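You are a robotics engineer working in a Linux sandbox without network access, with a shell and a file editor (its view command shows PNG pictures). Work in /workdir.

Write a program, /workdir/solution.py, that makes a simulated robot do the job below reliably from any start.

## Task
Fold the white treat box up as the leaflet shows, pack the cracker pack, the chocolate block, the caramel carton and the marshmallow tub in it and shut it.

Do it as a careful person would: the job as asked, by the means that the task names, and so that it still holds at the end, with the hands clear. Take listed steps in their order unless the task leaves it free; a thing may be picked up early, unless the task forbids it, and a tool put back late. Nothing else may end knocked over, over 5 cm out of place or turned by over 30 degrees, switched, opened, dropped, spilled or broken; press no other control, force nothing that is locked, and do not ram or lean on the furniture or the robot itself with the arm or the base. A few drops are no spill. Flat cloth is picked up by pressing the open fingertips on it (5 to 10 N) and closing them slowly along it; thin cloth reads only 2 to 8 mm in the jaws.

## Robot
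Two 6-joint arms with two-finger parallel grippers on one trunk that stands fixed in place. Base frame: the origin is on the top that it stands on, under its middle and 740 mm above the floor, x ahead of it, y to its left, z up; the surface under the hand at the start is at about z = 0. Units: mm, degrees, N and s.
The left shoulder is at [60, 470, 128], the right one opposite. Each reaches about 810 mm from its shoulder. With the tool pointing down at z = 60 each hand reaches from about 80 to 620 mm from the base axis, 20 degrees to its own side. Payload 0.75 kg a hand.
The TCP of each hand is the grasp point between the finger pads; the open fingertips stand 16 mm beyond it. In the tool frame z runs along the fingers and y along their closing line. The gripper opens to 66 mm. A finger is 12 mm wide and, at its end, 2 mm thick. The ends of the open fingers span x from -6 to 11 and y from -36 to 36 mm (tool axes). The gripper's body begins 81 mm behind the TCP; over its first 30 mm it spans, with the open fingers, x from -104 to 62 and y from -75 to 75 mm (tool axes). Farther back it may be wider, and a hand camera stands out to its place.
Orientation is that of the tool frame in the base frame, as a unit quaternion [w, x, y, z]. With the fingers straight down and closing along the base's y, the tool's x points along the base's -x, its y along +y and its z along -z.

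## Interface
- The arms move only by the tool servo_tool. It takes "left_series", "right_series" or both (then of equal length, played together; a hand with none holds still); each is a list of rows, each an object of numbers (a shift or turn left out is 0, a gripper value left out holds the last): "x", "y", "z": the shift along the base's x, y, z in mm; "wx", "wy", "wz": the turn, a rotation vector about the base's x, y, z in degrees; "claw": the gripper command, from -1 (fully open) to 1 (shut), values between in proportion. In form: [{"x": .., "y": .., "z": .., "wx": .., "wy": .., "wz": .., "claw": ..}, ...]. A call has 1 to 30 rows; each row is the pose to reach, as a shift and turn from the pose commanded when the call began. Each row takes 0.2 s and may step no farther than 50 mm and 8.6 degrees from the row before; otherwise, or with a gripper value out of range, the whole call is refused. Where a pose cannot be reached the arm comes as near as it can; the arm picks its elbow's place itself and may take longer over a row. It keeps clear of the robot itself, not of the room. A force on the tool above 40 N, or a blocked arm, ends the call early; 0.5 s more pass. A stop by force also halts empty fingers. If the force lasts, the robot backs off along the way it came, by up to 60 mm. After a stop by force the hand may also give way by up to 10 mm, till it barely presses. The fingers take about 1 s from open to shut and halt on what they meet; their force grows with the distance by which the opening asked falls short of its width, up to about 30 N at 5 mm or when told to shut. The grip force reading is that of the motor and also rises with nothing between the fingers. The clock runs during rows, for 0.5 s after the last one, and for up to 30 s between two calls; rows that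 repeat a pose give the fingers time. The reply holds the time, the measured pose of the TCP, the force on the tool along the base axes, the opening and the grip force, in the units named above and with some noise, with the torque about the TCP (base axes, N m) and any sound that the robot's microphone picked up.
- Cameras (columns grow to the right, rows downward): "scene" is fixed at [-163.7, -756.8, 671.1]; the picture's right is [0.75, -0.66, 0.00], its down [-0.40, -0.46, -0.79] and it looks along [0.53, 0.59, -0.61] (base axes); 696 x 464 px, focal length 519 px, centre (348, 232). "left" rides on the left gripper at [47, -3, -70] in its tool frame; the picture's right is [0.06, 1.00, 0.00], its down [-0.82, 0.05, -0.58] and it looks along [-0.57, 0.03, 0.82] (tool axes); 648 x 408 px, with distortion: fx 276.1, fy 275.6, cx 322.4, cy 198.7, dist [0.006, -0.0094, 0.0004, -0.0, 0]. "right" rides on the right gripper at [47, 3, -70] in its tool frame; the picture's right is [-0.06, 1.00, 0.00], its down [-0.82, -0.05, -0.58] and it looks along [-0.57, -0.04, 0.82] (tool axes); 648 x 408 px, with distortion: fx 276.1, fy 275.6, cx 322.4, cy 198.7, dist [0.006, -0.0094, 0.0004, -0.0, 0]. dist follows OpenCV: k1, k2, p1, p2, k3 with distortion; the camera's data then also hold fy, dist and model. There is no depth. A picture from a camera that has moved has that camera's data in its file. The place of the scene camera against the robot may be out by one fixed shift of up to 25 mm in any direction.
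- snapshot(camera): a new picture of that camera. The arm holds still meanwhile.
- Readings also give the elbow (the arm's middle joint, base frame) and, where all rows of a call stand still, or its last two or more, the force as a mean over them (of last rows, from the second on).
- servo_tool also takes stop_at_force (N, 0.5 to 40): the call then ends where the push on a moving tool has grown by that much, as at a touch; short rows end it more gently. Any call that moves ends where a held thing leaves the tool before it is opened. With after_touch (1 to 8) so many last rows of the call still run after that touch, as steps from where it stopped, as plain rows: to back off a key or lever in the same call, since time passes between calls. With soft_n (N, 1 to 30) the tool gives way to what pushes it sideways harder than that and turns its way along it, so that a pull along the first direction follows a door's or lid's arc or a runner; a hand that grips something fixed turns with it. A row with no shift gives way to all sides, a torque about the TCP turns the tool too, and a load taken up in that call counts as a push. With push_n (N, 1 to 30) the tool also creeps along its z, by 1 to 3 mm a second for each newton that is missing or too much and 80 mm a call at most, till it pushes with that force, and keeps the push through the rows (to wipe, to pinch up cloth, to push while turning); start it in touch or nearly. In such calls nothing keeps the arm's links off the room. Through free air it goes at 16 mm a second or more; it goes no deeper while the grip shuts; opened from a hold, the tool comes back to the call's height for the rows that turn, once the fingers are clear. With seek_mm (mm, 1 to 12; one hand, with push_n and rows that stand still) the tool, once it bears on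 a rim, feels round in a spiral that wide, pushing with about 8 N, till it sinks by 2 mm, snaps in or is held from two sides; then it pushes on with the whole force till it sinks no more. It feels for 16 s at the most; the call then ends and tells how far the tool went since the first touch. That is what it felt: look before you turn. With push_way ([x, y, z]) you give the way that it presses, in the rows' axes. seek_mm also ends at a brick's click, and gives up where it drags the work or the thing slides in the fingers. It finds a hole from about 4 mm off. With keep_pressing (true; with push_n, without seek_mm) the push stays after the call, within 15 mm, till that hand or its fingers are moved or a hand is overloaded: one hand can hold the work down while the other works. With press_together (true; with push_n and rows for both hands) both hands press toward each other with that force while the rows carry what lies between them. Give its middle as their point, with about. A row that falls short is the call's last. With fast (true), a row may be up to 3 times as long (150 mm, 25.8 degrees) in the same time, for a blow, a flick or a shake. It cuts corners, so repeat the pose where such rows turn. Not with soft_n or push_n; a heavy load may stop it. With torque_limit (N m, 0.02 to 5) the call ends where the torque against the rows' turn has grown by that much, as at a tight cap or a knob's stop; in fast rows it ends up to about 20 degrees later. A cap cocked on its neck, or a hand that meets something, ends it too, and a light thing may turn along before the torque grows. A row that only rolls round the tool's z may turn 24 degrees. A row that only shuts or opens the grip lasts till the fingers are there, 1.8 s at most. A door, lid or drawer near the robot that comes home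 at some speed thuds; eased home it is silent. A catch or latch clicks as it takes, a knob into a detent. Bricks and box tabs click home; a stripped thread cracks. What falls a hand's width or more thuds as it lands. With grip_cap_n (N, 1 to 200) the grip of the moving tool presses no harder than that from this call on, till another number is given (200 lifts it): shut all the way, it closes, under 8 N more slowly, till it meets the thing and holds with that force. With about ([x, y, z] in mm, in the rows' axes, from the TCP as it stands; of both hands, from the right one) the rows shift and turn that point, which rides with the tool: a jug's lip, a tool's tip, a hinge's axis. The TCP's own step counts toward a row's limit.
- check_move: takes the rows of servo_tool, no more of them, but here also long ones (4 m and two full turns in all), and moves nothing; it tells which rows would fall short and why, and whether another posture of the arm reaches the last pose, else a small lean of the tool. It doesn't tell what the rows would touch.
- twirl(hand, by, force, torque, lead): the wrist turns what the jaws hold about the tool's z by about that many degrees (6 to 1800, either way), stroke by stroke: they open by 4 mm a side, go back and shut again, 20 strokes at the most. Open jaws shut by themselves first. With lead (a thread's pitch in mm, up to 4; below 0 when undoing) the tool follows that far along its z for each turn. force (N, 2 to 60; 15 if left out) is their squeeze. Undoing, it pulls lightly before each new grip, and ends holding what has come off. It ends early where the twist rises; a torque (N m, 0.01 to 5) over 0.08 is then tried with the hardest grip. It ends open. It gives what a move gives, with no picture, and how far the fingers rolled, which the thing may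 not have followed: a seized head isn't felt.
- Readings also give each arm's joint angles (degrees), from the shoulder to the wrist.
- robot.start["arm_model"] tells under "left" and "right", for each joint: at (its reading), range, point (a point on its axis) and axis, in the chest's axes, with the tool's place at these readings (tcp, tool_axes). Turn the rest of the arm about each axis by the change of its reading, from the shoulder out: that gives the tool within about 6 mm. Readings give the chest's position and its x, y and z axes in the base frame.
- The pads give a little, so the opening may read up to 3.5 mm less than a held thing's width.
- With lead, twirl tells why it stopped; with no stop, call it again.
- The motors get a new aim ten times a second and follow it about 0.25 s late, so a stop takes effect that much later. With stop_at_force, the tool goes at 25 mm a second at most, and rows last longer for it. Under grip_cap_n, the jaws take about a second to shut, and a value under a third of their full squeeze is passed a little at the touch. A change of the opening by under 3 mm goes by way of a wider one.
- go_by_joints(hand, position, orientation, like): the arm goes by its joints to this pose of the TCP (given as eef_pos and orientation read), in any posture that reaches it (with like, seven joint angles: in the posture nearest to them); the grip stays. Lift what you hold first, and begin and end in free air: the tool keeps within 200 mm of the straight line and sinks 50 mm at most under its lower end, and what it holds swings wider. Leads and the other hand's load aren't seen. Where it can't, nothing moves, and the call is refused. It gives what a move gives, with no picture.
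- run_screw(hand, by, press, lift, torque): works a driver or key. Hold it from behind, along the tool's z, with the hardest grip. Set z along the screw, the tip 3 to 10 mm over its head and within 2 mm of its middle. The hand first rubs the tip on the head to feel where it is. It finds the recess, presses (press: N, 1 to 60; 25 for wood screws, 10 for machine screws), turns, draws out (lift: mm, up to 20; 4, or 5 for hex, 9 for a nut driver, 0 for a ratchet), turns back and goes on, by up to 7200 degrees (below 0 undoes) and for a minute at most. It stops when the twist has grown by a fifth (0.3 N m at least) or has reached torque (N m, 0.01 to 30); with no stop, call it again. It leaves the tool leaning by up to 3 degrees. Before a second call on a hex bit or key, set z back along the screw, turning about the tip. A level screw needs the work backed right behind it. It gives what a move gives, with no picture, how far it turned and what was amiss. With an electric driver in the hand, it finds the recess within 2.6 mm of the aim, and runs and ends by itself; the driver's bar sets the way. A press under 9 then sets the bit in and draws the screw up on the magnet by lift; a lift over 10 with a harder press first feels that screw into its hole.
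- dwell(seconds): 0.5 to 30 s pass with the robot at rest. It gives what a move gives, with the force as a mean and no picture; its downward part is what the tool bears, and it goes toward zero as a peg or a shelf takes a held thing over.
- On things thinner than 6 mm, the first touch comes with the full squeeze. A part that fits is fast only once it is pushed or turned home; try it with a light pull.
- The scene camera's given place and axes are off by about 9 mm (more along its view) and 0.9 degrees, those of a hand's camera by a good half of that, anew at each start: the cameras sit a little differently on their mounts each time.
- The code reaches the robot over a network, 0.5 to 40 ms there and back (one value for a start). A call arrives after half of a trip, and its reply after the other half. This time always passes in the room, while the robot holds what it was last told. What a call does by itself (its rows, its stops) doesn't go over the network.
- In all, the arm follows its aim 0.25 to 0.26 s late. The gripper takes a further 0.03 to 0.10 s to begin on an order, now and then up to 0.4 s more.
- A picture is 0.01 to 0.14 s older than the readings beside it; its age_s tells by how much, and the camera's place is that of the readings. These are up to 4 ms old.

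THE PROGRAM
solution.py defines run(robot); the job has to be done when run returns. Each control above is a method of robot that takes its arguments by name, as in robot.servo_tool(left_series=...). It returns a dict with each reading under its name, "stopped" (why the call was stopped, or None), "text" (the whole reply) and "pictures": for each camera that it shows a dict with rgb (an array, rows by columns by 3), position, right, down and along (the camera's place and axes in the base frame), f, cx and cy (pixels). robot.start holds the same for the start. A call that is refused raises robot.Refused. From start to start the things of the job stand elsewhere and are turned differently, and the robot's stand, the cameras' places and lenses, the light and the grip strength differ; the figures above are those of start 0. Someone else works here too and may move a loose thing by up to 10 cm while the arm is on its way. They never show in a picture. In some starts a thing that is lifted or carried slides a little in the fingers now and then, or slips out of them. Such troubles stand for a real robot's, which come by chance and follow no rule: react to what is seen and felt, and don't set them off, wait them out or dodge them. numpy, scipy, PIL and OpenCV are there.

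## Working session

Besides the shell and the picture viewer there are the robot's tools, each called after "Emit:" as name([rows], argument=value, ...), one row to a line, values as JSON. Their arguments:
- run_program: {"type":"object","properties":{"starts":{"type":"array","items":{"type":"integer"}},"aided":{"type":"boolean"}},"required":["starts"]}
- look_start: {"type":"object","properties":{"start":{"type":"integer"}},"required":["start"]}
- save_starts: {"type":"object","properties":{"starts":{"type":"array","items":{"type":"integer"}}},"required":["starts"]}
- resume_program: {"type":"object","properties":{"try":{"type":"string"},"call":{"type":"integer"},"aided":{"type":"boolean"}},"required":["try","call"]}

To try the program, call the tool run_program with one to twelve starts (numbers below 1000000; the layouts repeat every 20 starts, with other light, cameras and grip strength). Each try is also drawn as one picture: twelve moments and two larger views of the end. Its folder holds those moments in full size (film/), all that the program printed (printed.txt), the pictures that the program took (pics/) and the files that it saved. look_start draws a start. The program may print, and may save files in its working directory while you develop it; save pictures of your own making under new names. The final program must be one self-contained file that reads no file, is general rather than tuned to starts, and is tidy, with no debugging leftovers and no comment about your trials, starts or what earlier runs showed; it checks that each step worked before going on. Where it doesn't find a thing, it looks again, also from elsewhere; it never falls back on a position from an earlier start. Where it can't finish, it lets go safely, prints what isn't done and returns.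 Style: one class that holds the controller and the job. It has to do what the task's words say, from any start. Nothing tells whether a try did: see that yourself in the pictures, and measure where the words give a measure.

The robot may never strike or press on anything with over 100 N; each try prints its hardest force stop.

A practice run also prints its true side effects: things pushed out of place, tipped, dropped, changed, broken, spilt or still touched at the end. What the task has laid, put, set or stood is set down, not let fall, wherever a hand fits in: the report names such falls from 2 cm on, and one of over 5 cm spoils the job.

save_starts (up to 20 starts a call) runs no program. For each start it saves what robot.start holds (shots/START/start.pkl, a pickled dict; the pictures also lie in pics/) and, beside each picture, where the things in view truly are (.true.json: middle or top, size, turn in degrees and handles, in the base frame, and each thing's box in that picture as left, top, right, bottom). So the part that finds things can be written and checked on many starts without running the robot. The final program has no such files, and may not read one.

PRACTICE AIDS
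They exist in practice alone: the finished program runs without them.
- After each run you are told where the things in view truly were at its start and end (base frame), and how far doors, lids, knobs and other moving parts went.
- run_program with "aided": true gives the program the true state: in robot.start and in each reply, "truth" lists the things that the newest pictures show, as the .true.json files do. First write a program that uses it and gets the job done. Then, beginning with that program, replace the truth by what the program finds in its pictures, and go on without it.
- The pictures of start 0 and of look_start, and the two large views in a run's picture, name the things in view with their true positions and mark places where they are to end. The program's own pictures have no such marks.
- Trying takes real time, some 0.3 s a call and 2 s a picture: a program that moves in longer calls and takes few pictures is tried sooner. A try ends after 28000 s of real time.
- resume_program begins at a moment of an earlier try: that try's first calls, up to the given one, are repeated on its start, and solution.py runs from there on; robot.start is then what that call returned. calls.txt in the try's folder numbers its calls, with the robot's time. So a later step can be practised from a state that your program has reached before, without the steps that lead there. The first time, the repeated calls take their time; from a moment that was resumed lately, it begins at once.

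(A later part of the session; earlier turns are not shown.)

```bash
cd /workdir/src; cat d_treats.py
```

```text
    # ------------------------------------------------------------------ finding the treats

    def plan(self, view, centre, radius, z, cell):
        """A square of the plane at height z as a view shows it: points, colours, free part."""
        span = np.arange(-radius, radius, cell)
        grid = np.stack(np.meshgrid(centre[0] + span, centre[1] + span, z), -1)[:, :, 0]
        pixels = self.project(view, grid)
        return (grid, self.pick(view.colour, pixels) / self.white[view.hand],
                self.pick(view.free, pixels))

    @staticmethod
    def edge_field(image, faint):
        """Directions of an image's edges as doubled angles; all but faint edges count alike."""
        down, across = np.gradient(np.atleast_3d(image), axis=(0, 1))
        field = np.dstack([(across ** 2 - down ** 2).sum(2), 2 * (across * down).sum(2)])
        return np.float32(field / ((across ** 2 + down ** 2).sum(2, keepdims=True) + faint ** 2))

    def patterns(self, name, yaw, cell):
        """The print on a treat's top and the edge field of its outline, turned by yaw."""
        treat, (ink, top) = TREATS[name], np.zeros((2, 401, 401), np.float32)
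        for half, y, height in treat.lines:
            corners = np.rint(200 + 4 * np.array([(-half, y - height / 2), (half, y + height / 2)]))
            cv2.rectangle(ink, *corners.astype(int), 1, -1)
        corner = 2 * np.array(treat.size[:2])
        if name == TUB:
            cv2.circle(top, (200, 200), corner[0], 1, -1)
        else:
            cv2.rectangle(top, 200 - corner, 200 + corner, 1, -1)
            cv2.rectangle(ink, 212 - corner, 188 + corner, 1, 5)

        def turned(image, margin):
            half = int(((corner[0] if name == TUB else norm(corner)) / 4 + margin) / cell)
            turn = cv2.getRotationMatrix2D((200, 200), -yaw, 1 / (4 * cell))
            turn[:, 2] += half - 200
            return cv2.warpAffine(cv2.GaussianBlur(image, (0, 0), 6), turn, (2 * half + 1,) * 2)

        return turned(ink, -3), self.edge_field(turned(top, 5), .3 * cell)

    def match_treat(self, view, name, centre, radius, cell=2.):
        """Best match of a treat's print and colour near a place: its score and pose."""
        treat = TREATS[name]
        grid, colour, free = self.plan(view, centre, radius + 50, treat.size[2], cell)

        def blur(image, width):
            return cv2.GaussianBlur(image, (0, 0), width / cell)

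        red = colour[..., 0] + .1
        paper = cv2.morphologyEx(red, cv2.MORPH_OPEN if treat.ink > 0 else cv2.MORPH_CLOSE,
                                 cv2.getStructuringElement(cv2.MORPH_ELLIPSE, (int(11 / cell) | 1,) * 2))
        ink = blur(abs(np.log(red / paper)) * free * ((paper > .8) | (treat.ink > 0)), 1.2)
        off = np.log((blur(colour, 7) + .25) / (vec(*treat.colour) + .25))
        likeness = blur(free / (1 + off.var(2) / .004 + off.mean(2) ** 2 / .09), 7)
        window = self.patterns(name, 0, cell)[0].shape
        spread = np.sqrt(abs(cv2.blur(ink ** 2, window) - cv2.blur(ink, window) ** 2) + .025 ** 2)
        edges = self.edge_field(np.log(colour + .15), .03 * cell) * free[..., None]
        best = 0, None
        for yaw in np.arange(0, 360, 4 * cell):
            label, outline = self.patterns(name, yaw, cell)
            printed = cv2.matchTemplate(ink, label, cv2.TM_CCOEFF) / (label.size * label.std())
            shaped = cv2.matchTemplate(edges, outline, cv2.TM_CCORR) / norm(outline).sum()
            both = (np.pad(printed, len(label) // 2) / spread).clip(0) * np.pad(shaped, len(outline) // 2)
            score = np.sqrt(both.clip(0)) * (.55 + .45 * likeness)
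            if score.max() > best[0]:
                best = score.max(), vec(*grid.reshape(-1, 3)[score.argmax(), :2], yaw)
        return best

    def spot_treat(self, name, views):
        """Poses at which a treat seems to lie in these views, the likeliest first."""
        matches = sorted((self.match_treat(view, name, view.place, 330) for view in views),
                         key=lambda match: -match[0])
        poses = []
        for score, pose in matches:
            if score > .35 and all(norm((pose - other)[:2]) > 40 for other in poses):
                poses.append(pose)
        return poses[:3]

    def bare_spots(self, views):
        """Places on the table as (x, y, distance to the nearest thing that is no treat)."""
        total = count = 1e-5
        for view in views:
            grid, colour, free = self.plan(view, (300, 150), 400, 0, 4)
            weight = (free * (view.place[2] / norm(grid - view.place)) ** 8)[..., None]
            total, count = total + weight * colour, count + weight
        table = cv2.GaussianBlur(100 * np.log(total / count + .1) + 231, (0, 0), 2).astype(np.uint8)
        odd = cv2.absdiff(table, cv2.medianBlur(table, 41)).max(2)
        edges = cv2.morphologyEx(table, cv2.MORPH_GRADIENT, np.ones((5, 5))).max(2)
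        brink = (edges > 25) & (grid[..., 0] > 400)
        bare = (odd < 24) & ~brink & (table.max(2) > 120)
        for pose in self.treats.values():
            bare |= norm(grid[..., :2] - pose[:2]) < 62
        gap = 4 * cv2.distanceTransform(bare.astype(np.uint8), cv2.DIST_L2, 5)
        return np.dstack([grid[..., :2], gap])[::3, ::3].reshape(-1, 3)

    # ------------------------------------------------------------------ moving the treats

    def merit(self, hand, tip, tool):
        """How well a hand can work in a pose near the table; below zero if it cannot."""
        if not all(self.reachable(hand, tip + z * UP, tool, 8) for z in (0, 115)):
            return -1
        q = self.inverse(hand, tip + 60 * UP, tool)
        strain = 2 * max(0, 65 - q[2]) + abs(q[5]) / 50
        return 200 + min(self.room(tip, tool), 50) - strain - 300 * (1 + tool[2, 2])

    @staticmethod
    def grip_pose(name, pose, lean):
        """Fingertip point and tool axes for holding a treat by its long sides."""
        tool = rot(z=pose[2]) @ rot(y=lean) @ DOWN
        return placed(pose, (4 - 8 * sin(lean), 0, TREATS[name].size[2] / 4 + 1)), tool

    def choose_grip(self, name, pose):
        """Hand, turn and lean with which a treat is taken best: the left hand if it can."""
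        for hand in HANDS:
            merit, turn, lean = max(
                (self.merit(hand, *self.grip_pose(name, pose + turn * UP, lean)), turn, lean)
                for turn in (np.arange(0, 360, 15) - pose[2] if name == TUB else (0, 180))
                for lean in (0, -10, 10, -20, 20))
            if merit > 0:
                return hand, turn, lean
        return None

    def inspect(self, name, pose):
        """Hovers over a treat till two looks agree on its pose; None if it is not there."""
        sure = False
        for aside, height in ((0, 110), (0, 85), (45, 110), (-25, 100), (25, 85), (0, 85)):
            grip = self.choose_grip(name, pose)
            if grip is None:
                return None
            hand, turn, lean = grip
            tip, tool = self.grip_pose(name, pose + turn * UP, lean)
            tip = tip + height * UP
            if self.reachable(hand, tip + aside * tool[:, 0], tool, 5):
                tip = tip + aside * tool[:, 0]
            self.stand_by(OTHER[hand])
            self.travel(hand, tip, tool, over=85)
            view = self.look(hand)
            score, seen = self.match_treat(view, name, pose, 130)
            agrees = score > .3 and norm((seen - pose)[:2]) < 8
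            if agrees and (sure or score > .42) and height < 110:
                return self.match_treat(view, name, seen, 6, 1.)[1]
            if score > .38:
                pose, sure = seen, True
        return None

    def guesses(self, name):
        """Where a treat was seen last, then where new surveys of the table suggest."""
        if name in self.treats:
            yield self.treats[name]
        for hand in HANDS:
            yield from self.spot_treat(name, self.survey(hand))

    def find_treat(self, name):
        for guess in self.guesses(name):
            pose = self.inspect(name, guess)
            if pose is not None:
                self.treats[name] = pose
                return pose
        raise InterruptedError(f"the {name} is not to be seen")

    def carry(self, name, grip, target, height):
        """Takes up the treat that the hand hovers over, and sets it down at a pose."""
        hand, turn, lean = grip
        width = TREATS[name].size[1]
        tip, tool = self.grip_pose(name, self.treats[name] + turn * UP, lean)
        self.travel(hand, tip + 60 * UP, tool, over=85)
        self.approach(hand, (tip + 38 * UP, tool))
        self.move(hand, (tip, tool), step=5, settle=4)
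        if norm(self.pose(hand)[0] - tip) > 8:
            raise InterruptedError(f"the fingers do not get down round the {name}")
        self.move(hand, (tip, tool, 0), settle=3, grip_cap_n=20)
        self.held = hand, name
        for waypoint in (tip + height * UP, tool), None:
            if not self.holding():
                raise InterruptedError(f"the {name} is not in the hand")
            if waypoint:
                self.move(hand, waypoint, step=20)
        tip, tool = self.grip_pose(name, target, lean)
        self.travel(hand, tip + height * UP, tool, 0, over=0)
        self.approach(hand, (tip + (height - 12) * UP, tool))
        self.move(hand, (tip + 12 * UP, tool), step=15)
        self.let_go()

    def holding(self):
        return bool(self.held) and abs(self.opening(self.held[0]) + 3 - TREATS[self.held[1]].size[1]) < 9

    def let_go(self):
        """Sets down what is held, eases the fingers open and lifts both hands clear."""
        if self.held:
            hand, name = self.held
            tip, tool = self.goal[hand][:2]
            self.treats[name] = vec(tip[0], tip[1], atan2(-tool[0, 1], tool[1, 1]))
            low = vec(tip[0], tip[1], self.grip_pose(name, tip, 0)[0][2] - 1)
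            with suppress(InterruptedError):
                if self.holding():
                    self.move(hand, (low, tool, 0), step=5, settle=3)
            self.held = None
        for hand in HANDS:
            tip, tool = self.goal[hand][:2]
            if tip[2] < 100:
                self.move(hand, (tip, tool, min(self.opening(hand) + 11, OPEN), NO_FORCE), jaw=OPEN,
                          settle=4, slippery=True, grip_cap_n=200)
                self.move(hand, (vec(tip[0], tip[1], 100), tool), step=15, slippery=True)

    @staticmethod
    def off_work_space(points):
        """How far points lie from the ground over which the box's middle moves."""
        return norm(points[..., :2] - np.clip(points[..., :2], (200, -500), (350, 75)))

    def spare_pose(self, name, grip):
        """The nearest bare spot outside the work space or, for the right hand, in easy reach of
        the left one."""
        hand, turn, lean = grip
        pose, spots = self.treats[name], self.spots
        gap = np.min([spots[:, 2]] + [norm((spots - other)[:, :2]) - 42
                                      for key, other in self.treats.items() if key != name], 0)
        reach = norm((spots - SHOULDER[LEFT])[:, :2])
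        fit = (gap > 35) & (reach > 170) & (reach < 560) & (spots[:, 0] > 10)
        if hand == LEFT:
            fit &= (self.off_work_space(spots) > 158) & (abs(spots[:, 1] - 270) < 110)
        gap = np.minimum(gap, self.off_stands(spots[:, 0], spots[:, 1], 100) - 65)
        cost = norm((spots - pose)[:, :2]) + 30 * np.maximum(0, 55 - gap)
        for x, y, _ in spots[fit][cost[fit].argsort()]:
            merit, change = max(
                (self.merit(hand, *self.grip_pose(name, (x, y, pose[2] + turn + change), lean))
                 - abs(change) / 15, change) for change in range(-180, 180, 30))
            if merit > 170:
                return vec(x, y, pose[2] + turn + change)
        raise InterruptedError(f"there is no room to set the {name} aside")

    def find_treats(self):
        """Finds the treats, the bare spots round them and the lane between the leaflet stands."""
        views = self.survey(LEFT)
        for name in TREATS:
            for pose in self.spot_treat(name, views)[:1]:
                self.treats[name] = pose
        for name in TREATS:
            self.find_treat(name)
        self.spots = self.bare_spots(views)
        x, y, gap = self.spots.T
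        taken, middle = y[(abs(x - 575) <= 6) & (gap < 8)], np.mean(self.lane)
        self.lane = taken[taken < middle].max(initial=-200), taken[taken > middle].min(initial=500)
        return True

    def set_aside(self, name):
        pose = self.find_treat(name)
        grip = self.choose_grip(name, pose)
        if self.off_work_space(pose) > 150 and pose[1] > 0:
            return True
        self.carry(name, grip, self.spare_pose(name, grip), 46)
        return False

    def pack(self, name):
        self.locate(LEFT, 0, 85, ACROSS[LEFT], height=100)
        pose = self.find_treat(name)
        x, y, _ = (pose - self.box) @ rot(z=self.box[2])
        if abs(x) < 52 and -55 < y < 48:
            return True
        grip = self.choose_grip(name, pose)
        if grip[0] == RIGHT:
            target = self.spare_pose(name, grip)
        else:
            target = max((placed(self.box, (*TREATS[name].place, self.box[2] + turn)) for turn in (0, 180)),
                         key=lambda pose: self.merit(LEFT, *self.grip_pose(name, pose, grip[2])))
        self.carry(name, grip, target, 66)
        return False
```

```bash
cd /workdir/src; cat e_track.py; cat f_fold.py
```

```text
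    # ------------------------------------------------------------------ following the box

    def locate(self, hand, *arguments, **options):
        self.stand_by(OTHER[hand])
        self.watch(hand, *arguments, **options)

    def watch(self, hand, x, y, tool, *panels, height=75):
        """Looks down on a point of the box from three sides, and finds its pose and the angles of
        these panels. If the box is not where it was, looks again from higher up."""
        for doubt in 0, 1, 2, 1:
            views, expected = [], self.box
            for offset in (60, 55, -65), (60, -55, -65), (0, 0, 0):
                place = vec(x, y, height + 25 * doubt) + tool @ offset
                self.travel(hand, *self.at(*place, tool)[:2], over=height)
                views.append(self.look(hand))
            if self.fit_box(views, panels, doubt) and norm(self.box - expected) < 45:
                return
        raise InterruptedError("the box is not to be made out")

    def vote(self, views, box, angles, loose, reach):
        """The pose within reach of a guess that suits most edges, but for those of loose panels."""
        sights = [self.card_edges(view, box, angles, loose) for view in views]
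        seen = self.profiles(sights, (box, angles), np.arange(-50, 51) * reach / 20)
        votes = cv2.dilate(seen.strength.clip(0, .25), np.ones((1, 3)))
        steps = np.diag((1, 1, .4)) * reach / 10
        slopes = np.array([self.edge_shifts(sights, (box + step, angles), seen) for step in steps])
        tries = np.array(list(product(range(-10, 11), repeat=3)))
        voters = np.flatnonzero(votes.max(1) > .1)
        cells = np.rint(tries @ slopes[:, voters] * 20 / reach + 50).clip(0, 100).astype(int)
        score = votes[voters, cells].sum(1) * (1 - .005 * norm(tries))
        return box + tries[score.argmax()] @ steps

    def agreement(self, views, box, angles, but=()):
        """Edges that the pictures show where this state of the card has them, less those missing."""
        seen = self.profiles([self.card_edges(view, box, angles, but) for view in views], (box, angles),
                             np.linspace(-2.5, 2.5, 5))
        return (5 * seen.strength.max(1).clip(0, .2) - .5) @ seen.shown

    def refine(self, views, box, angles, free=(), but=()):
        """Pose and angles of the free panels after a close fit, and the share of edges met."""
        def state(x):
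            return box + x[:3], {**angles, **{name: angles[name] + a for name, a in zip(free, x[3:])}}

        fit = self.fit_edges([self.card_edges(view, box, angles, but) for view in views], state,
                             vec(10, 10, 4, *[3] * len(free)), (6, 3, 2))
        return (*state(fit.x), fit.share) if fit else (box, angles, 0)

    def fit_folds(self, views, box, panels):
        """Tries all angles of these panels on a pose; gives the best state, closely fitted."""
        folds = [dict(zip(panels, values))
                 for values in product(*(FOLDS[name.split()[-1]] for name in panels))]
        for fold in folds if "wall top" in panels else ():
            fold["inner wall"] = fold["wall top"]
        folds = [fold for fold in folds if fold.get("lid", 0) < 50 or fold["back wall"] > 80]
        angles = max(({**self.angles, **fold} for fold in folds),
                     key=lambda state: self.agreement(views, box, state))
        free = [name for name in PANELS if (angles[name] or name in folds[0] or name.endswith(" ear"))
                and not (name.endswith("wall") and angles[name] > 80)]
        if len(panels) > 1:
            box = self.vote(views, box, angles, (), 16)
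        return self.refine(views, box, angles, free)

    def fit_box(self, views, panels, doubt):
        """Takes the box's pose and these panels' angles from the views, if the model fits them."""
        loose = set(panels)
        for name, (parent, *_) in PANELS.items():
            loose |= {name} if parent in loose else set()
        poses = [self.box + 50 * vec(*shift, 0) for shift in product(range(-doubt, doubt + 1), repeat=2)]
        for reach in 32, 12:
            poses = [self.vote(views, pose, self.angles, loose, reach) for pose in poses]
        box = max(poses, key=lambda pose: self.agreement(views, pose, self.angles, loose))
        poses = [self.refine(views, box, self.angles, but=loose)[0]] + [self.box] * (len(panels) > 1)
        box, angles, self.share = max((self.fit_folds(views, pose, panels) for pose in poses),
                                      key=lambda fit: self.agreement(views, *fit[:2]))
        if self.share > .45:
            self.box = box
            measured = panels + ("inner wall",) * ("wall top" in panels)
            self.angles.update({name: angles[name] for name in measured})
        return self.share > .45

    # ------------------------------------------------------------------ folding

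    def hold(self, hand, x, y, tool, force, z=CARD):
        """Holds the card down with the open fingertips."""
        z += 6 * abs(tool[2, 0])
        self.travel(hand, *self.at(x, y, z + 25, tool)[:2])
        self.approach(hand, self.at(x, y, z + 12))
        self.move(hand, self.at(x, y, z), self.at(x, y, z, force=-force * UP), step=6)

    def slide(self, place, slack):
        """Slides the card toward a place if it lies farther off than slack; True if it had to."""
        start, change = self.box, wrap(place - self.box, vec(9999, 9999, 360))
        if norm(change * (1, 1, 3)) < slack:
            return False
        spots = {RIGHT: -165, LEFT: 15} if self.angles["far side"] > 5 else {RIGHT: -35, LEFT: 170}
        tools, ways = {LEFT: rot(x=-18) @ ACROSS[LEFT], RIGHT: rot(x=15) @ ACROSS[RIGHT]}, {}
        if start[1] < -220 or not self.reachable(LEFT, *self.at(0, spots[LEFT], 140, tools[LEFT])[:2]):
            spots, change = {RIGHT: 150}, change * (1, .75, .3)
        for hand, y in spots.items():
            self.hold(hand, 0, y, tools[hand], 7)
            tip = self.goal[hand][0]
            way = placed(start + change, (0, y, tip[2])) - tip
            ways[hand] = [(tip, None, None, 4.5 * way / max(norm(way), 12) - 7 * UP),
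                          (tip + way, rot(z=start[2] + change[2]) @ tools[hand])]
        try:
            self.move_both(ways, step=4, turn=2, settle=2)
        finally:
            gone, whole = np.sum([(norm(self.pose(hand)[0] - a[0]), norm(b[0] - a[0]))
                                  for hand, (a, b) in ways.items()], 0)
            self.box = start + change * min(1, gone / whole)
        self.let_go()
        return True

    def stroke(self, hand, tool, crease, out, length, start, end, force=PRESS):
        """Bends a narrow panel from angle start toward end. One fingertip holds the card down
        inside the crease; the other takes the panel by its edge as the hand rocks up and shuts."""
        crease, out = vec(*crease, CARD), vec(*out, 0)

        def at(tilt, span, inset, press=0., opening=OPEN, z=0., pull=0.):
            turn = rot(*(tilt * np.cross(out, UP)))
            return self.at(*(crease - inset * out + turn @ out * span / 2 + z * UP), turn @ tool,
                           opening, -press * UP - pull * out)

        edge, flat = self.chord(start, length, 0)[0], start < 6
        if flat:
            inset, tilt = 71 - length, -2.2
            self.approach(hand, *(at(-4, OPEN, inset - 10, z=z) for z in (65, 25, 10)))
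            self.move(hand, *(at(tilt - 2, OPEN, inset + deeper, press, z=1.6)
                              for deeper, press in ((-10, 0), (-10, 3), (3, 3), (0, PRESS))), step=3.5)
            self.move(hand, at(tilt - 1.2, OPEN, inset, PRESS), at(tilt, OPEN, inset, PRESS, 58),
                      jaw=1.5, settle=0, grip_cap_n=12)
        else:
            inset, tilt = min(length + 8, OPEN - 1 - edge), -1.5
            self.approach(hand, *(at(tilt, OPEN, inset - 6, z=z) for z in (60, 10)))
            self.move(hand, at(tilt, OPEN, inset, z=5), at(tilt, OPEN, inset),
                      at(tilt, OPEN, inset, PRESS), step=4)
            self.move(hand, at(tilt, inset + edge, inset, PRESS, inset + edge - 5, pull=PULL), jaw=3,
                      settle=2, grip_cap_n=10.5 if start < 45 else 14)
        span = self.opening(hand)
        foot = span + 1 - edge if start < 45 else inset
        middle = (self.pose(hand)[0] - placed(self.box, crease)) @ rot(z=self.box[2])
        inset = span / 2 - middle @ out if flat else inset
        path, way_back = self.rocking(length, foot, tilt, start, end), [at(0, OPEN, inset, PRESS / 2)]
        effort = min(self.attempt // 2, 3) + 2 if flat else 0
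        for leg in np.array_split(path, len(path) // 6 + 1):
            self.move(hand, *(at(a, span, inset, np.interp(angle, (132, 148), (PRESS, force)) + 1.2 * effort,
                                 span - np.interp(angle - a, (70, 110), (8, 3)) - effort,
                                 pull=np.interp(angle - a, (50, 80), (PULL + 2.2 * effort, 0)))
                              for angle, a, span in leg[::-1 - flat][::-1]), settle=0, slippery=True,
                      **{"grip_cap_n": 12.5 + 2 * effort} if flat else {})
            way_back += [at(a, span, inset, PRESS / 2, min(OPEN, span + 3)) for _, a, span in leg[::3]]
            if self.opening(hand) > leg[-1, 2] + 7 or flat and self.reading[hand + "_finger_force"] < 2:
                break
        self.move(hand, *way_back[::-1], slippery=True, grip_cap_n=200)
        self.move(hand, at(0, OPEN, inset, z=3), at(0, OPEN, inset - 8, z=15), at(0, OPEN, 20, z=65),
                  step=15)

    @staticmethod
    def chord(angle, radius, foot):
        """From the inner fingertip to a point on the outside of a panel, as (outward, up)."""
        return vec(foot + radius * cos(angle) + CARD / 2 * sin(angle),
                   radius * sin(angle) - CARD / 2 * (1 + cos(angle)))

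    def rocking(self, length, foot, tilt, start, end):
        """The hand's tilt and span for each angle of a panel whose edge rests on the outer pad."""
        seat, path = self.chord(start, length, foot) @ (-sin(tilt), cos(tilt)), []
        end = max(end if foot > length - 5 else min(end, 132), start + 6)
        for angle in np.arange(end, start + 2, -4)[::-1]:
            edge, flank = (self.chord(angle, r, foot) for r in (length, max(foot - 16, 29)))
            tilt = atan2(edge[1], edge[0]) - np.degrees(np.arcsin(min(seat / norm(edge), .8)))
            if path and angle > 90:
                tilt = max(tilt, path[-1][1] + 5)
            if path and tilt > MOST_TILT and angle < MOST_TILT + 42:
                break
            tilt = min(tilt, MOST_TILT, atan2(flank[1], flank[0]) if angle > 90 else 90)
            if angle - tilt < 90:
                span = edge @ (cos(tilt), sin(tilt))
            elif tilt == MOST_TILT:
                span = (foot * sin(angle) + CARD / 2 * (1 + cos(angle))) / sin(angle - tilt)
            else:
                span = norm(flank)
            path.append((angle, tilt, min(span, OPEN + 2)))

    def fold(self, name, tool, place, enough, end, force=PRESS):
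        """Overbends a side, a wing or the flap till it stays up by itself."""
        _, crease, out, outline = PANELS[name]
        self.locate(RIGHT, *crease, tool, name)
        if self.angles[name] > enough - max(0, self.attempt - 9) / 2:
            return True
        if not self.slide(place, 22):
            self.stroke(RIGHT, tool, crease, out, max(np.subtract(outline, crease) @ out),
                        self.angles[name], end, force)
        return False

    def turn_ear(self, hand, name):
        """Sweeps an ear round and pinches it against the inside of its side wall."""
        crease = vec(*PANELS[name][1], 0)
        sx, sy, _ = np.sign(crease)

        def at(angle, gap=0, z=15, opening=None):
            turn = rot(-sy * np.interp(angle, (0, 60, 110, 170), (10, 20, 20, 10)),
                       sx * np.interp(angle, (20, 100), (26, 0)))
            gap += np.interp(angle, (0, 45, 90, 135, 175), (3.5, 7, 8, 6, 2.5))
            radius = np.interp(angle, (0, 90, 150), (44, 36, 38))
            finger = crease + (sx, sy, 1) * (rot(z=angle) @ vec(gap, radius, z))
            span = max(4, np.interp(angle, (100, 140), (104, 93)) - sx * finger[0])
            return self.at(*(finger + turn[:, 0] * sx * span / 2), turn @ ACROSS[hand], opening or span)

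        self.travel(hand, *at(0, 35, 90)[:3], over=90)
        self.move(hand, at(0, 22), step=25)
        self.move(hand, *(at(angle) for angle in range(0, 171, 10)), at(172, opening=8), step=9,
                  settle=3, slippery=True)
        self.move(hand, at(150, opening=36), at(130), at(105), at(105, z=80), slippery=True)

    def fold_ear(self, name, place):
        sx, sy = np.sign(PANELS[name][1])
        hand = LEFT if sy > 0 else RIGHT
        self.locate(hand, sx * 50, sy * 120, ACROSS[hand], name)
        if self.angles[name] > 65:
            return True
        if not self.slide(place, 25):
            self.hold(OTHER[hand], -15 * sx, -8 - 32 * sy,
                      rot(x=22 * sy) @ rot(z=25 * sx * sy) @ ACROSS[OTHER[hand]], 14)
            self.turn_ear(hand, name)
            self.let_go()
        return False

    def crease_inner_wall(self):
        self.locate(LEFT, -20, 150, DOWN, "wall top", height=85)
        angle = self.angles["inner wall"] + self.angles["wall top"]
        if angle < 13 and not self.slide(BODY_PLACE, 25):
            self.stroke(LEFT, DOWN, (0, 144.4), (0, 1), 52.9, angle, 58)
        return angle >= 13

    def under_front(self, finger, tilt=-38, opening=OPEN, force=NO_FORCE):
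        """Waypoint with the outer fingertip of the leaning hand at a point."""
        return self.at(*(finger - ray(tilt) * opening / 2), rot(x=tilt) @ DOWN, opening, force)

    def behind_front(self, wall, reach, push=0., tilt=-38, opening=OPEN):
        """Waypoint with the outer fingertip behind the front wall, reach mm beyond its top."""
        return self.under_front(FRONT + WALL * ray(wall) + reach * ray(wall + 10), tilt, opening,
                                push * ray(wall + 100))

    def raise_front(self):
        """Runs a fingertip in under the inner wall and swings the front wall up."""
        self.approach(LEFT, *(self.under_front(vec(0, y, z)) for y, z in ((220, 10), (208, 10))))
        self.move(LEFT, *(self.under_front(vec(0, y, 6)) for y in (203, 190)),
                  *(self.behind_front(wall, 36, 3) for wall in range(4, 85, 5)), step=9, settle=0)
        self.move(LEFT, self.behind_front(55, 36), step=15, settle=0)

    def crease_wall_top(self):
        """Clamps the inner wall and the narrow wall top flat, and rocks them over as one."""
        self.move(LEFT, self.behind_front(30, 36), self.behind_front(20, -5), step=15)
        self.move(LEFT, self.behind_front(47, -7, opening=0), step=9, settle=3)
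        self.move(LEFT, *(self.behind_front(47 - 26 * f, 3 * f - 7, -min(8, 25 * f), 56 * f - 38, 0)
                          for f in (.25, .5, .75, 1)), step=5, turn=4, slippery=True)
        self.move(LEFT, self.behind_front(35, -4, 0, 0, 0), self.behind_front(25, 10, 0, 0, 45),
                  slippery=True)

    def roll_front(self):
        """Stands the front wall up with one finger and rolls the inner wall over the ears with the
        other. The wall stays short of upright, where it would wedge between the sides."""
        def astride(bend):
            wall, tilt, outer, push, press = (np.interp(bend, (50, 80, 110, 145), values) for values in (
                (86, 86, 89, 91), (-48, -31, -15, 0), (101, 103, 102, 98), (0, 0, 10, 0), (3, 12, 3, 6)))
            inner = FRONT + WALL * ray(wall) + max(23, .36 * bend - 15.6) * ray(91 + bend)
            span = (outer - inner[1]) / cos(tilt)
            return self.under_front(inner + span * ray(tilt), tilt, span,
                                    push * ray(181 + bend) - press * UP)

        self.move(LEFT, self.behind_front(20, 15), self.behind_front(12, -3),
                  *(self.behind_front(wall, -7, wall / 25, np.interp(wall, (50, 80), (-38, -48)))
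                    for wall in range(18, 85, 6)), step=12, slippery=True)
        for bends in np.arange(50, 156, 6).reshape(-1, 3):
            self.move(LEFT, *map(astride, bends), settle=0, slippery=True)
            if self.pose(LEFT)[0][2] > max(40, self.goal[LEFT][0][2] + 7):
                raise InterruptedError("the inner wall does not pass over the ears")

    def pinch_front(self):
        """Pinches the foot of the inner wall home, rocking so that its tabs ride over the floor,
        and strokes it down so that they catch in their slots."""
        rocking = (86, 8, 29, 0, (0, 0, -2)), (90, 10, 0, 0, (0, 3, 2)), (93, 9, 0, -9, (0, 6, 5))
        for y, z, opening, tilt, force in rocking * 4:
            self.move(LEFT, self.at(0, y, z, rot(x=tilt) @ DOWN, opening, force), step=4, jaw=5,
                      settle=4, slippery=True)
            if self.opening(LEFT) < 11:
                self.move(LEFT, self.at(0, 94, 4, DOWN, 0, (0, 3, -18)), self.at(0, 94, 4, DOWN, 20),
                          step=2, jaw=5, slippery=True, grip_cap_n=13)
                break

    def lock_front(self):
        self.locate(LEFT, -20, 105, DOWN, "front wall", "wall top", height=110)
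        wall, bend = self.angles["front wall"], self.angles["inner wall"] + self.angles["wall top"]
        if wall > 80 and bend > 100:
            self.angles.update({name: 89. for name, angle in self.angles.items() if angle > 60})
            return True
        if self.slide(BODY_PLACE, 25):
            return False
        self.travel(LEFT, *self.under_front(vec(0, 225, 100))[:2])
        self.hold(RIGHT, 0, -35, rot(x=35) @ ACROSS[RIGHT], 20)
        if bend < 45:
            if wall < 28:
                self.raise_front()
            self.crease_wall_top()
        self.roll_front()
        self.pinch_front()
        self.let_go()
        return False

    def press_tabs(self):
        """Presses on the front wall's top till its tabs have clicked into their slots."""
        self.locate(LEFT, 0, 110, ACROSS[LEFT], height=110)
        if self.attempt:
            self.travel(LEFT, *self.at(0, 91, 70, DOWN, 36)[:3])
            self.approach(LEFT, self.at(0, 90, 25))
            self.pinch_front()
            self.let_go()
        self.hold(LEFT, 0, 88, ACROSS[LEFT], 18 + 2 * self.attempt, WALL + CARD)
        self.let_go()
        return self.heard.count("click") > 1 - self.attempt // 3

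    # ------------------------------------------------------------------ the lid

    def behind_lid(self, wall, lid, radius, push=0., gap=0., tilt=35):
        """Waypoint with a fingertip on the outside of the lid, for angles of back wall and lid."""
        finger = BACK + WALL * ray(180 - wall) + rot(x=-wall - lid) @ vec(0, -radius, -3.5 - gap)
        span = np.interp(wall + lid, (20, 60, 90, 120), (4, 50, 50, 4))
        return self.at(*(finger - ray(tilt) * span / 2), rot(x=tilt) @ DOWN, span,
                       push * ray(90 - wall - lid))

    def swing_back_wall(self, angles, push):
        self.move(RIGHT, *(self.behind_lid(a, 0, np.interp(a, (50, 85), (170, 120)), push)
                           for a in angles))

    def reach_under_lid(self):
        self.travel(RIGHT, *self.at(0, -370, 15, rot(x=35) @ DOWN, 4)[:3], over=210)
        self.move(RIGHT, self.at(0, -315, 15))

    def raise_back(self):
        """Lifts the lid by a wing, gets a finger under it and creases the back wall upright."""
        def at(angle, opening, height=24, pull=0):
            turn = rot(x=-angle)
            return self.at(*(BACK + turn @ vec(-86.5, -120, height)), rot(x=-.38 * angle) @ ACROSS[RIGHT],
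                           opening, turn @ vec(0, -pull, pull))

        self.locate(LEFT, 0, 70, ACROSS[LEFT], "back wall", height=100)
        if self.angles["back wall"] > 17:
            return True
        if self.angles["back wall"] > 8 or not self.slide(LID_PLACE, 25):
            self.hold(LEFT, 0, 35, rot(x=-15) @ ACROSS[LEFT], 12)
            if self.angles["back wall"] <= 8:
                self.travel(RIGHT, *at(0, 40, 60)[:3])
                self.approach(RIGHT, at(0, 40))
                self.move(RIGHT, at(0, 0), settle=3)
                self.move(RIGHT, *(at(angle, 0, pull=3) for angle in range(5, 56, 5)))
                self.move(RIGHT, *(at(angle, 0) for angle in range(50, 24, -5)))
                self.move(RIGHT, at(25, 40), at(25, 40, 80))
            self.reach_under_lid()
            self.swing_back_wall(range(10, 91, 5), 1.5)
            self.swing_back_wall(range(85, 14, -5), 0)
            self.move(RIGHT, self.at(0, -380, 60))
            self.let_go()
        return False

    def astride(self, turn, bend, push=0., press=0., gap=0., span=None, tilt=None):
        """Waypoint with one fingertip on the lid and one on its flap."""
        hinge, down, outward = BACK + WALL * UP, ray(90 - turn), ray(270 - turn - bend)
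        on_lid = hinge + 150 * ray(180 - turn) - (2.5 + gap) * down
        on_flap = (hinge + LID * ray(180 - turn) + 27 * ray(180 - turn - bend) + CARD / 2 * outward
                   - gap * down)
        span = span or norm(on_flap - on_lid)
        tilt = atan2(*(on_flap - on_lid)[:0:-1]) if tilt is None else tilt
        return self.at(*(on_lid + ray(tilt) * span / 2), rot(x=tilt) @ DOWN, span,
                       press * down - push * outward)

    def shut(self):
        """Swings the lid over, bends its flap in behind the front wall and presses it home."""
        self.locate(LEFT, 0, 110, ACROSS[LEFT], "back wall", "lid", height=120)
        if self.angles["back wall"] + self.angles["lid"] > 177:
            return True
        self.travel(LEFT, *self.at(0, 125, 50, rot(x=-45) @ ACROSS[LEFT])[:2])
        self.move(LEFT, self.at(0, 105, 42), step=10)
        self.reach_under_lid()
        self.swing_back_wall(range(10, 91, 5), 1.5)
        self.move(RIGHT, *(self.behind_lid(89, lid, np.interp(lid, (5, 45), (120, 90)), 2.5, 0,
                                           np.interp(lid, (30, 60), (35, 45))) for lid in range(5, 66, 5)))
        self.move(LEFT, self.at(0, 135, 55), self.at(0, 200, 130))
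        self.angles.update({"back wall": 90., "lid": 62., "far wing": 90., "near wing": 90., "flap": 60.})
        self.watch(LEFT, -10, 135, DOWN, height=160)
        self.angles["flap"] = 88.
        self.travel(LEFT, *self.at(0, 160, 150, rot(x=-10) @ DOWN)[:2])
        self.approach(LEFT, self.astride(155, 55, gap=20, span=OPEN, tilt=-5))
        self.move(LEFT, self.astride(155, 55, press=1, span=OPEN, tilt=0), self.astride(157, 60, press=2),
                  step=6)
        self.move(RIGHT, self.behind_lid(90, 63, 80, gap=20, tilt=45),
                  self.at(0, -125, 100, rot(x=30) @ ACROSS[RIGHT], OPEN), self.at(0, -120, 35),
                  self.at(0, -104, 35))
        for bend, push in (75, 3.7), (90, 6.3), (105, 9):
            self.move_both({LEFT: [self.astride(160, bend, push, 2)],
                            RIGHT: [self.at(0, -104, 35, force=(0, push * sin(bend - 20), 0))]},
                           step=2, turn=3, jaw=3, slippery=True)
        self.move(LEFT, *(self.astride(turn, 105, 8, 2) for turn in (163, 167, 171)), step=5, slippery=True)
        self.move_both({LEFT: [self.astride(turn, 90, press=press, span=60, tilt=tilt)
                               for turn, press, tilt in ((173.5, 4, -10), (177, 4, 5), (181, 8, 8))],
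                        RIGHT: [self.at(0, -108, 35, force=NO_FORCE)]},
                       step=4, turn=4, settle=3, slippery=True)
        self.move_both({LEFT: [self.astride(180, 90, gap=100, span=60, tilt=0)],
                        RIGHT: [self.at(0, -220, 60)]})
        return False

    # ------------------------------------------------------------------ the job

    def find_blank(self):
        for hand in HANDS:
            self.stand_by(hand)
            self.approach(hand, (self.goal[hand][0] - 15 * UP,))
        self.box = self.spot_blank(self.survey(RIGHT))
        return self.calibrate(9, 8)

    def centre_blank(self):
        self.locate(RIGHT, 0, 40, ACROSS[RIGHT])
        return not self.slide(BODY_PLACE, 20) and self.calibrate(7, 3)

    def steps(self):
        """Each step looks at how things stand: it returns True if it is done, or else works on."""
        yield "finding the flat card", 3, self.find_blank
        yield "finding the treats", 3, self.find_treats
        for name in TREATS:
            yield f"setting the {name} aside", 8, self.set_aside, name
        yield "sliding the card to the middle", 12, self.centre_blank
        for flank in FLANK:
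            yield (f"raising the {flank} side", 25, self.fold, flank + " side", ACROSS[RIGHT],
                   BODY_PLACE + ASIDE[flank], 83, 156, 27)
        for flank in FLANK:
            yield (f"turning the {flank} front ear in", 8, self.fold_ear, flank + " front ear",
                   BODY_PLACE + ASIDE[flank])
        yield "creasing the inner wall", 10, self.crease_inner_wall
        yield "rolling the front wall over the ears", 10, self.lock_front
        yield "pressing the tabs home", 5, self.press_tabs
        for flank in FLANK:
            yield (f"turning the {flank} back ear in", 8, self.fold_ear, flank + " back ear",
                   LID_PLACE + 3 * ASIDE["far"])
        for flank in FLANK:
            yield (f"creasing the {flank} wing", 25, self.fold, flank + " wing", ACROSS[RIGHT],
                   LID_PLACE + ASIDE[flank], 88, 176)
        yield "creasing the flap", 25, self.fold, "flap", DOWN, LID_PLACE + ASIDE["near"], 58, 110
        yield "raising the back wall", 6, self.raise_back
        for name in TREATS:
            yield f"packing the {name}", 8, self.pack, name
        yield "shutting the lid", 5, self.shut

    def run(self):
        steps = list(self.steps())
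        for done, (_, attempts, step, *arguments) in enumerate(steps):
            if not self.persist(attempts, step, *arguments):
                print("Not done:", ", ".join(title for title, *_ in steps[done:]))
                break
        for hand in HANDS:
            with suppress(InterruptedError, self.robot.Refused):
                self.let_go()
                self.stand_by(hand)

    def persist(self, attempts, step, *arguments):
        for self.attempt in range(attempts):
            try:
                if step(*arguments):
                    return True
            except (InterruptedError, self.robot.Refused) as trouble:
                self.recover(trouble)
        return False

    def recover(self, trouble):
        print("Starting the step anew:", trouble)
        for _ in range(3):
            with suppress(InterruptedError, self.robot.Refused):
                return self.let_go()
```

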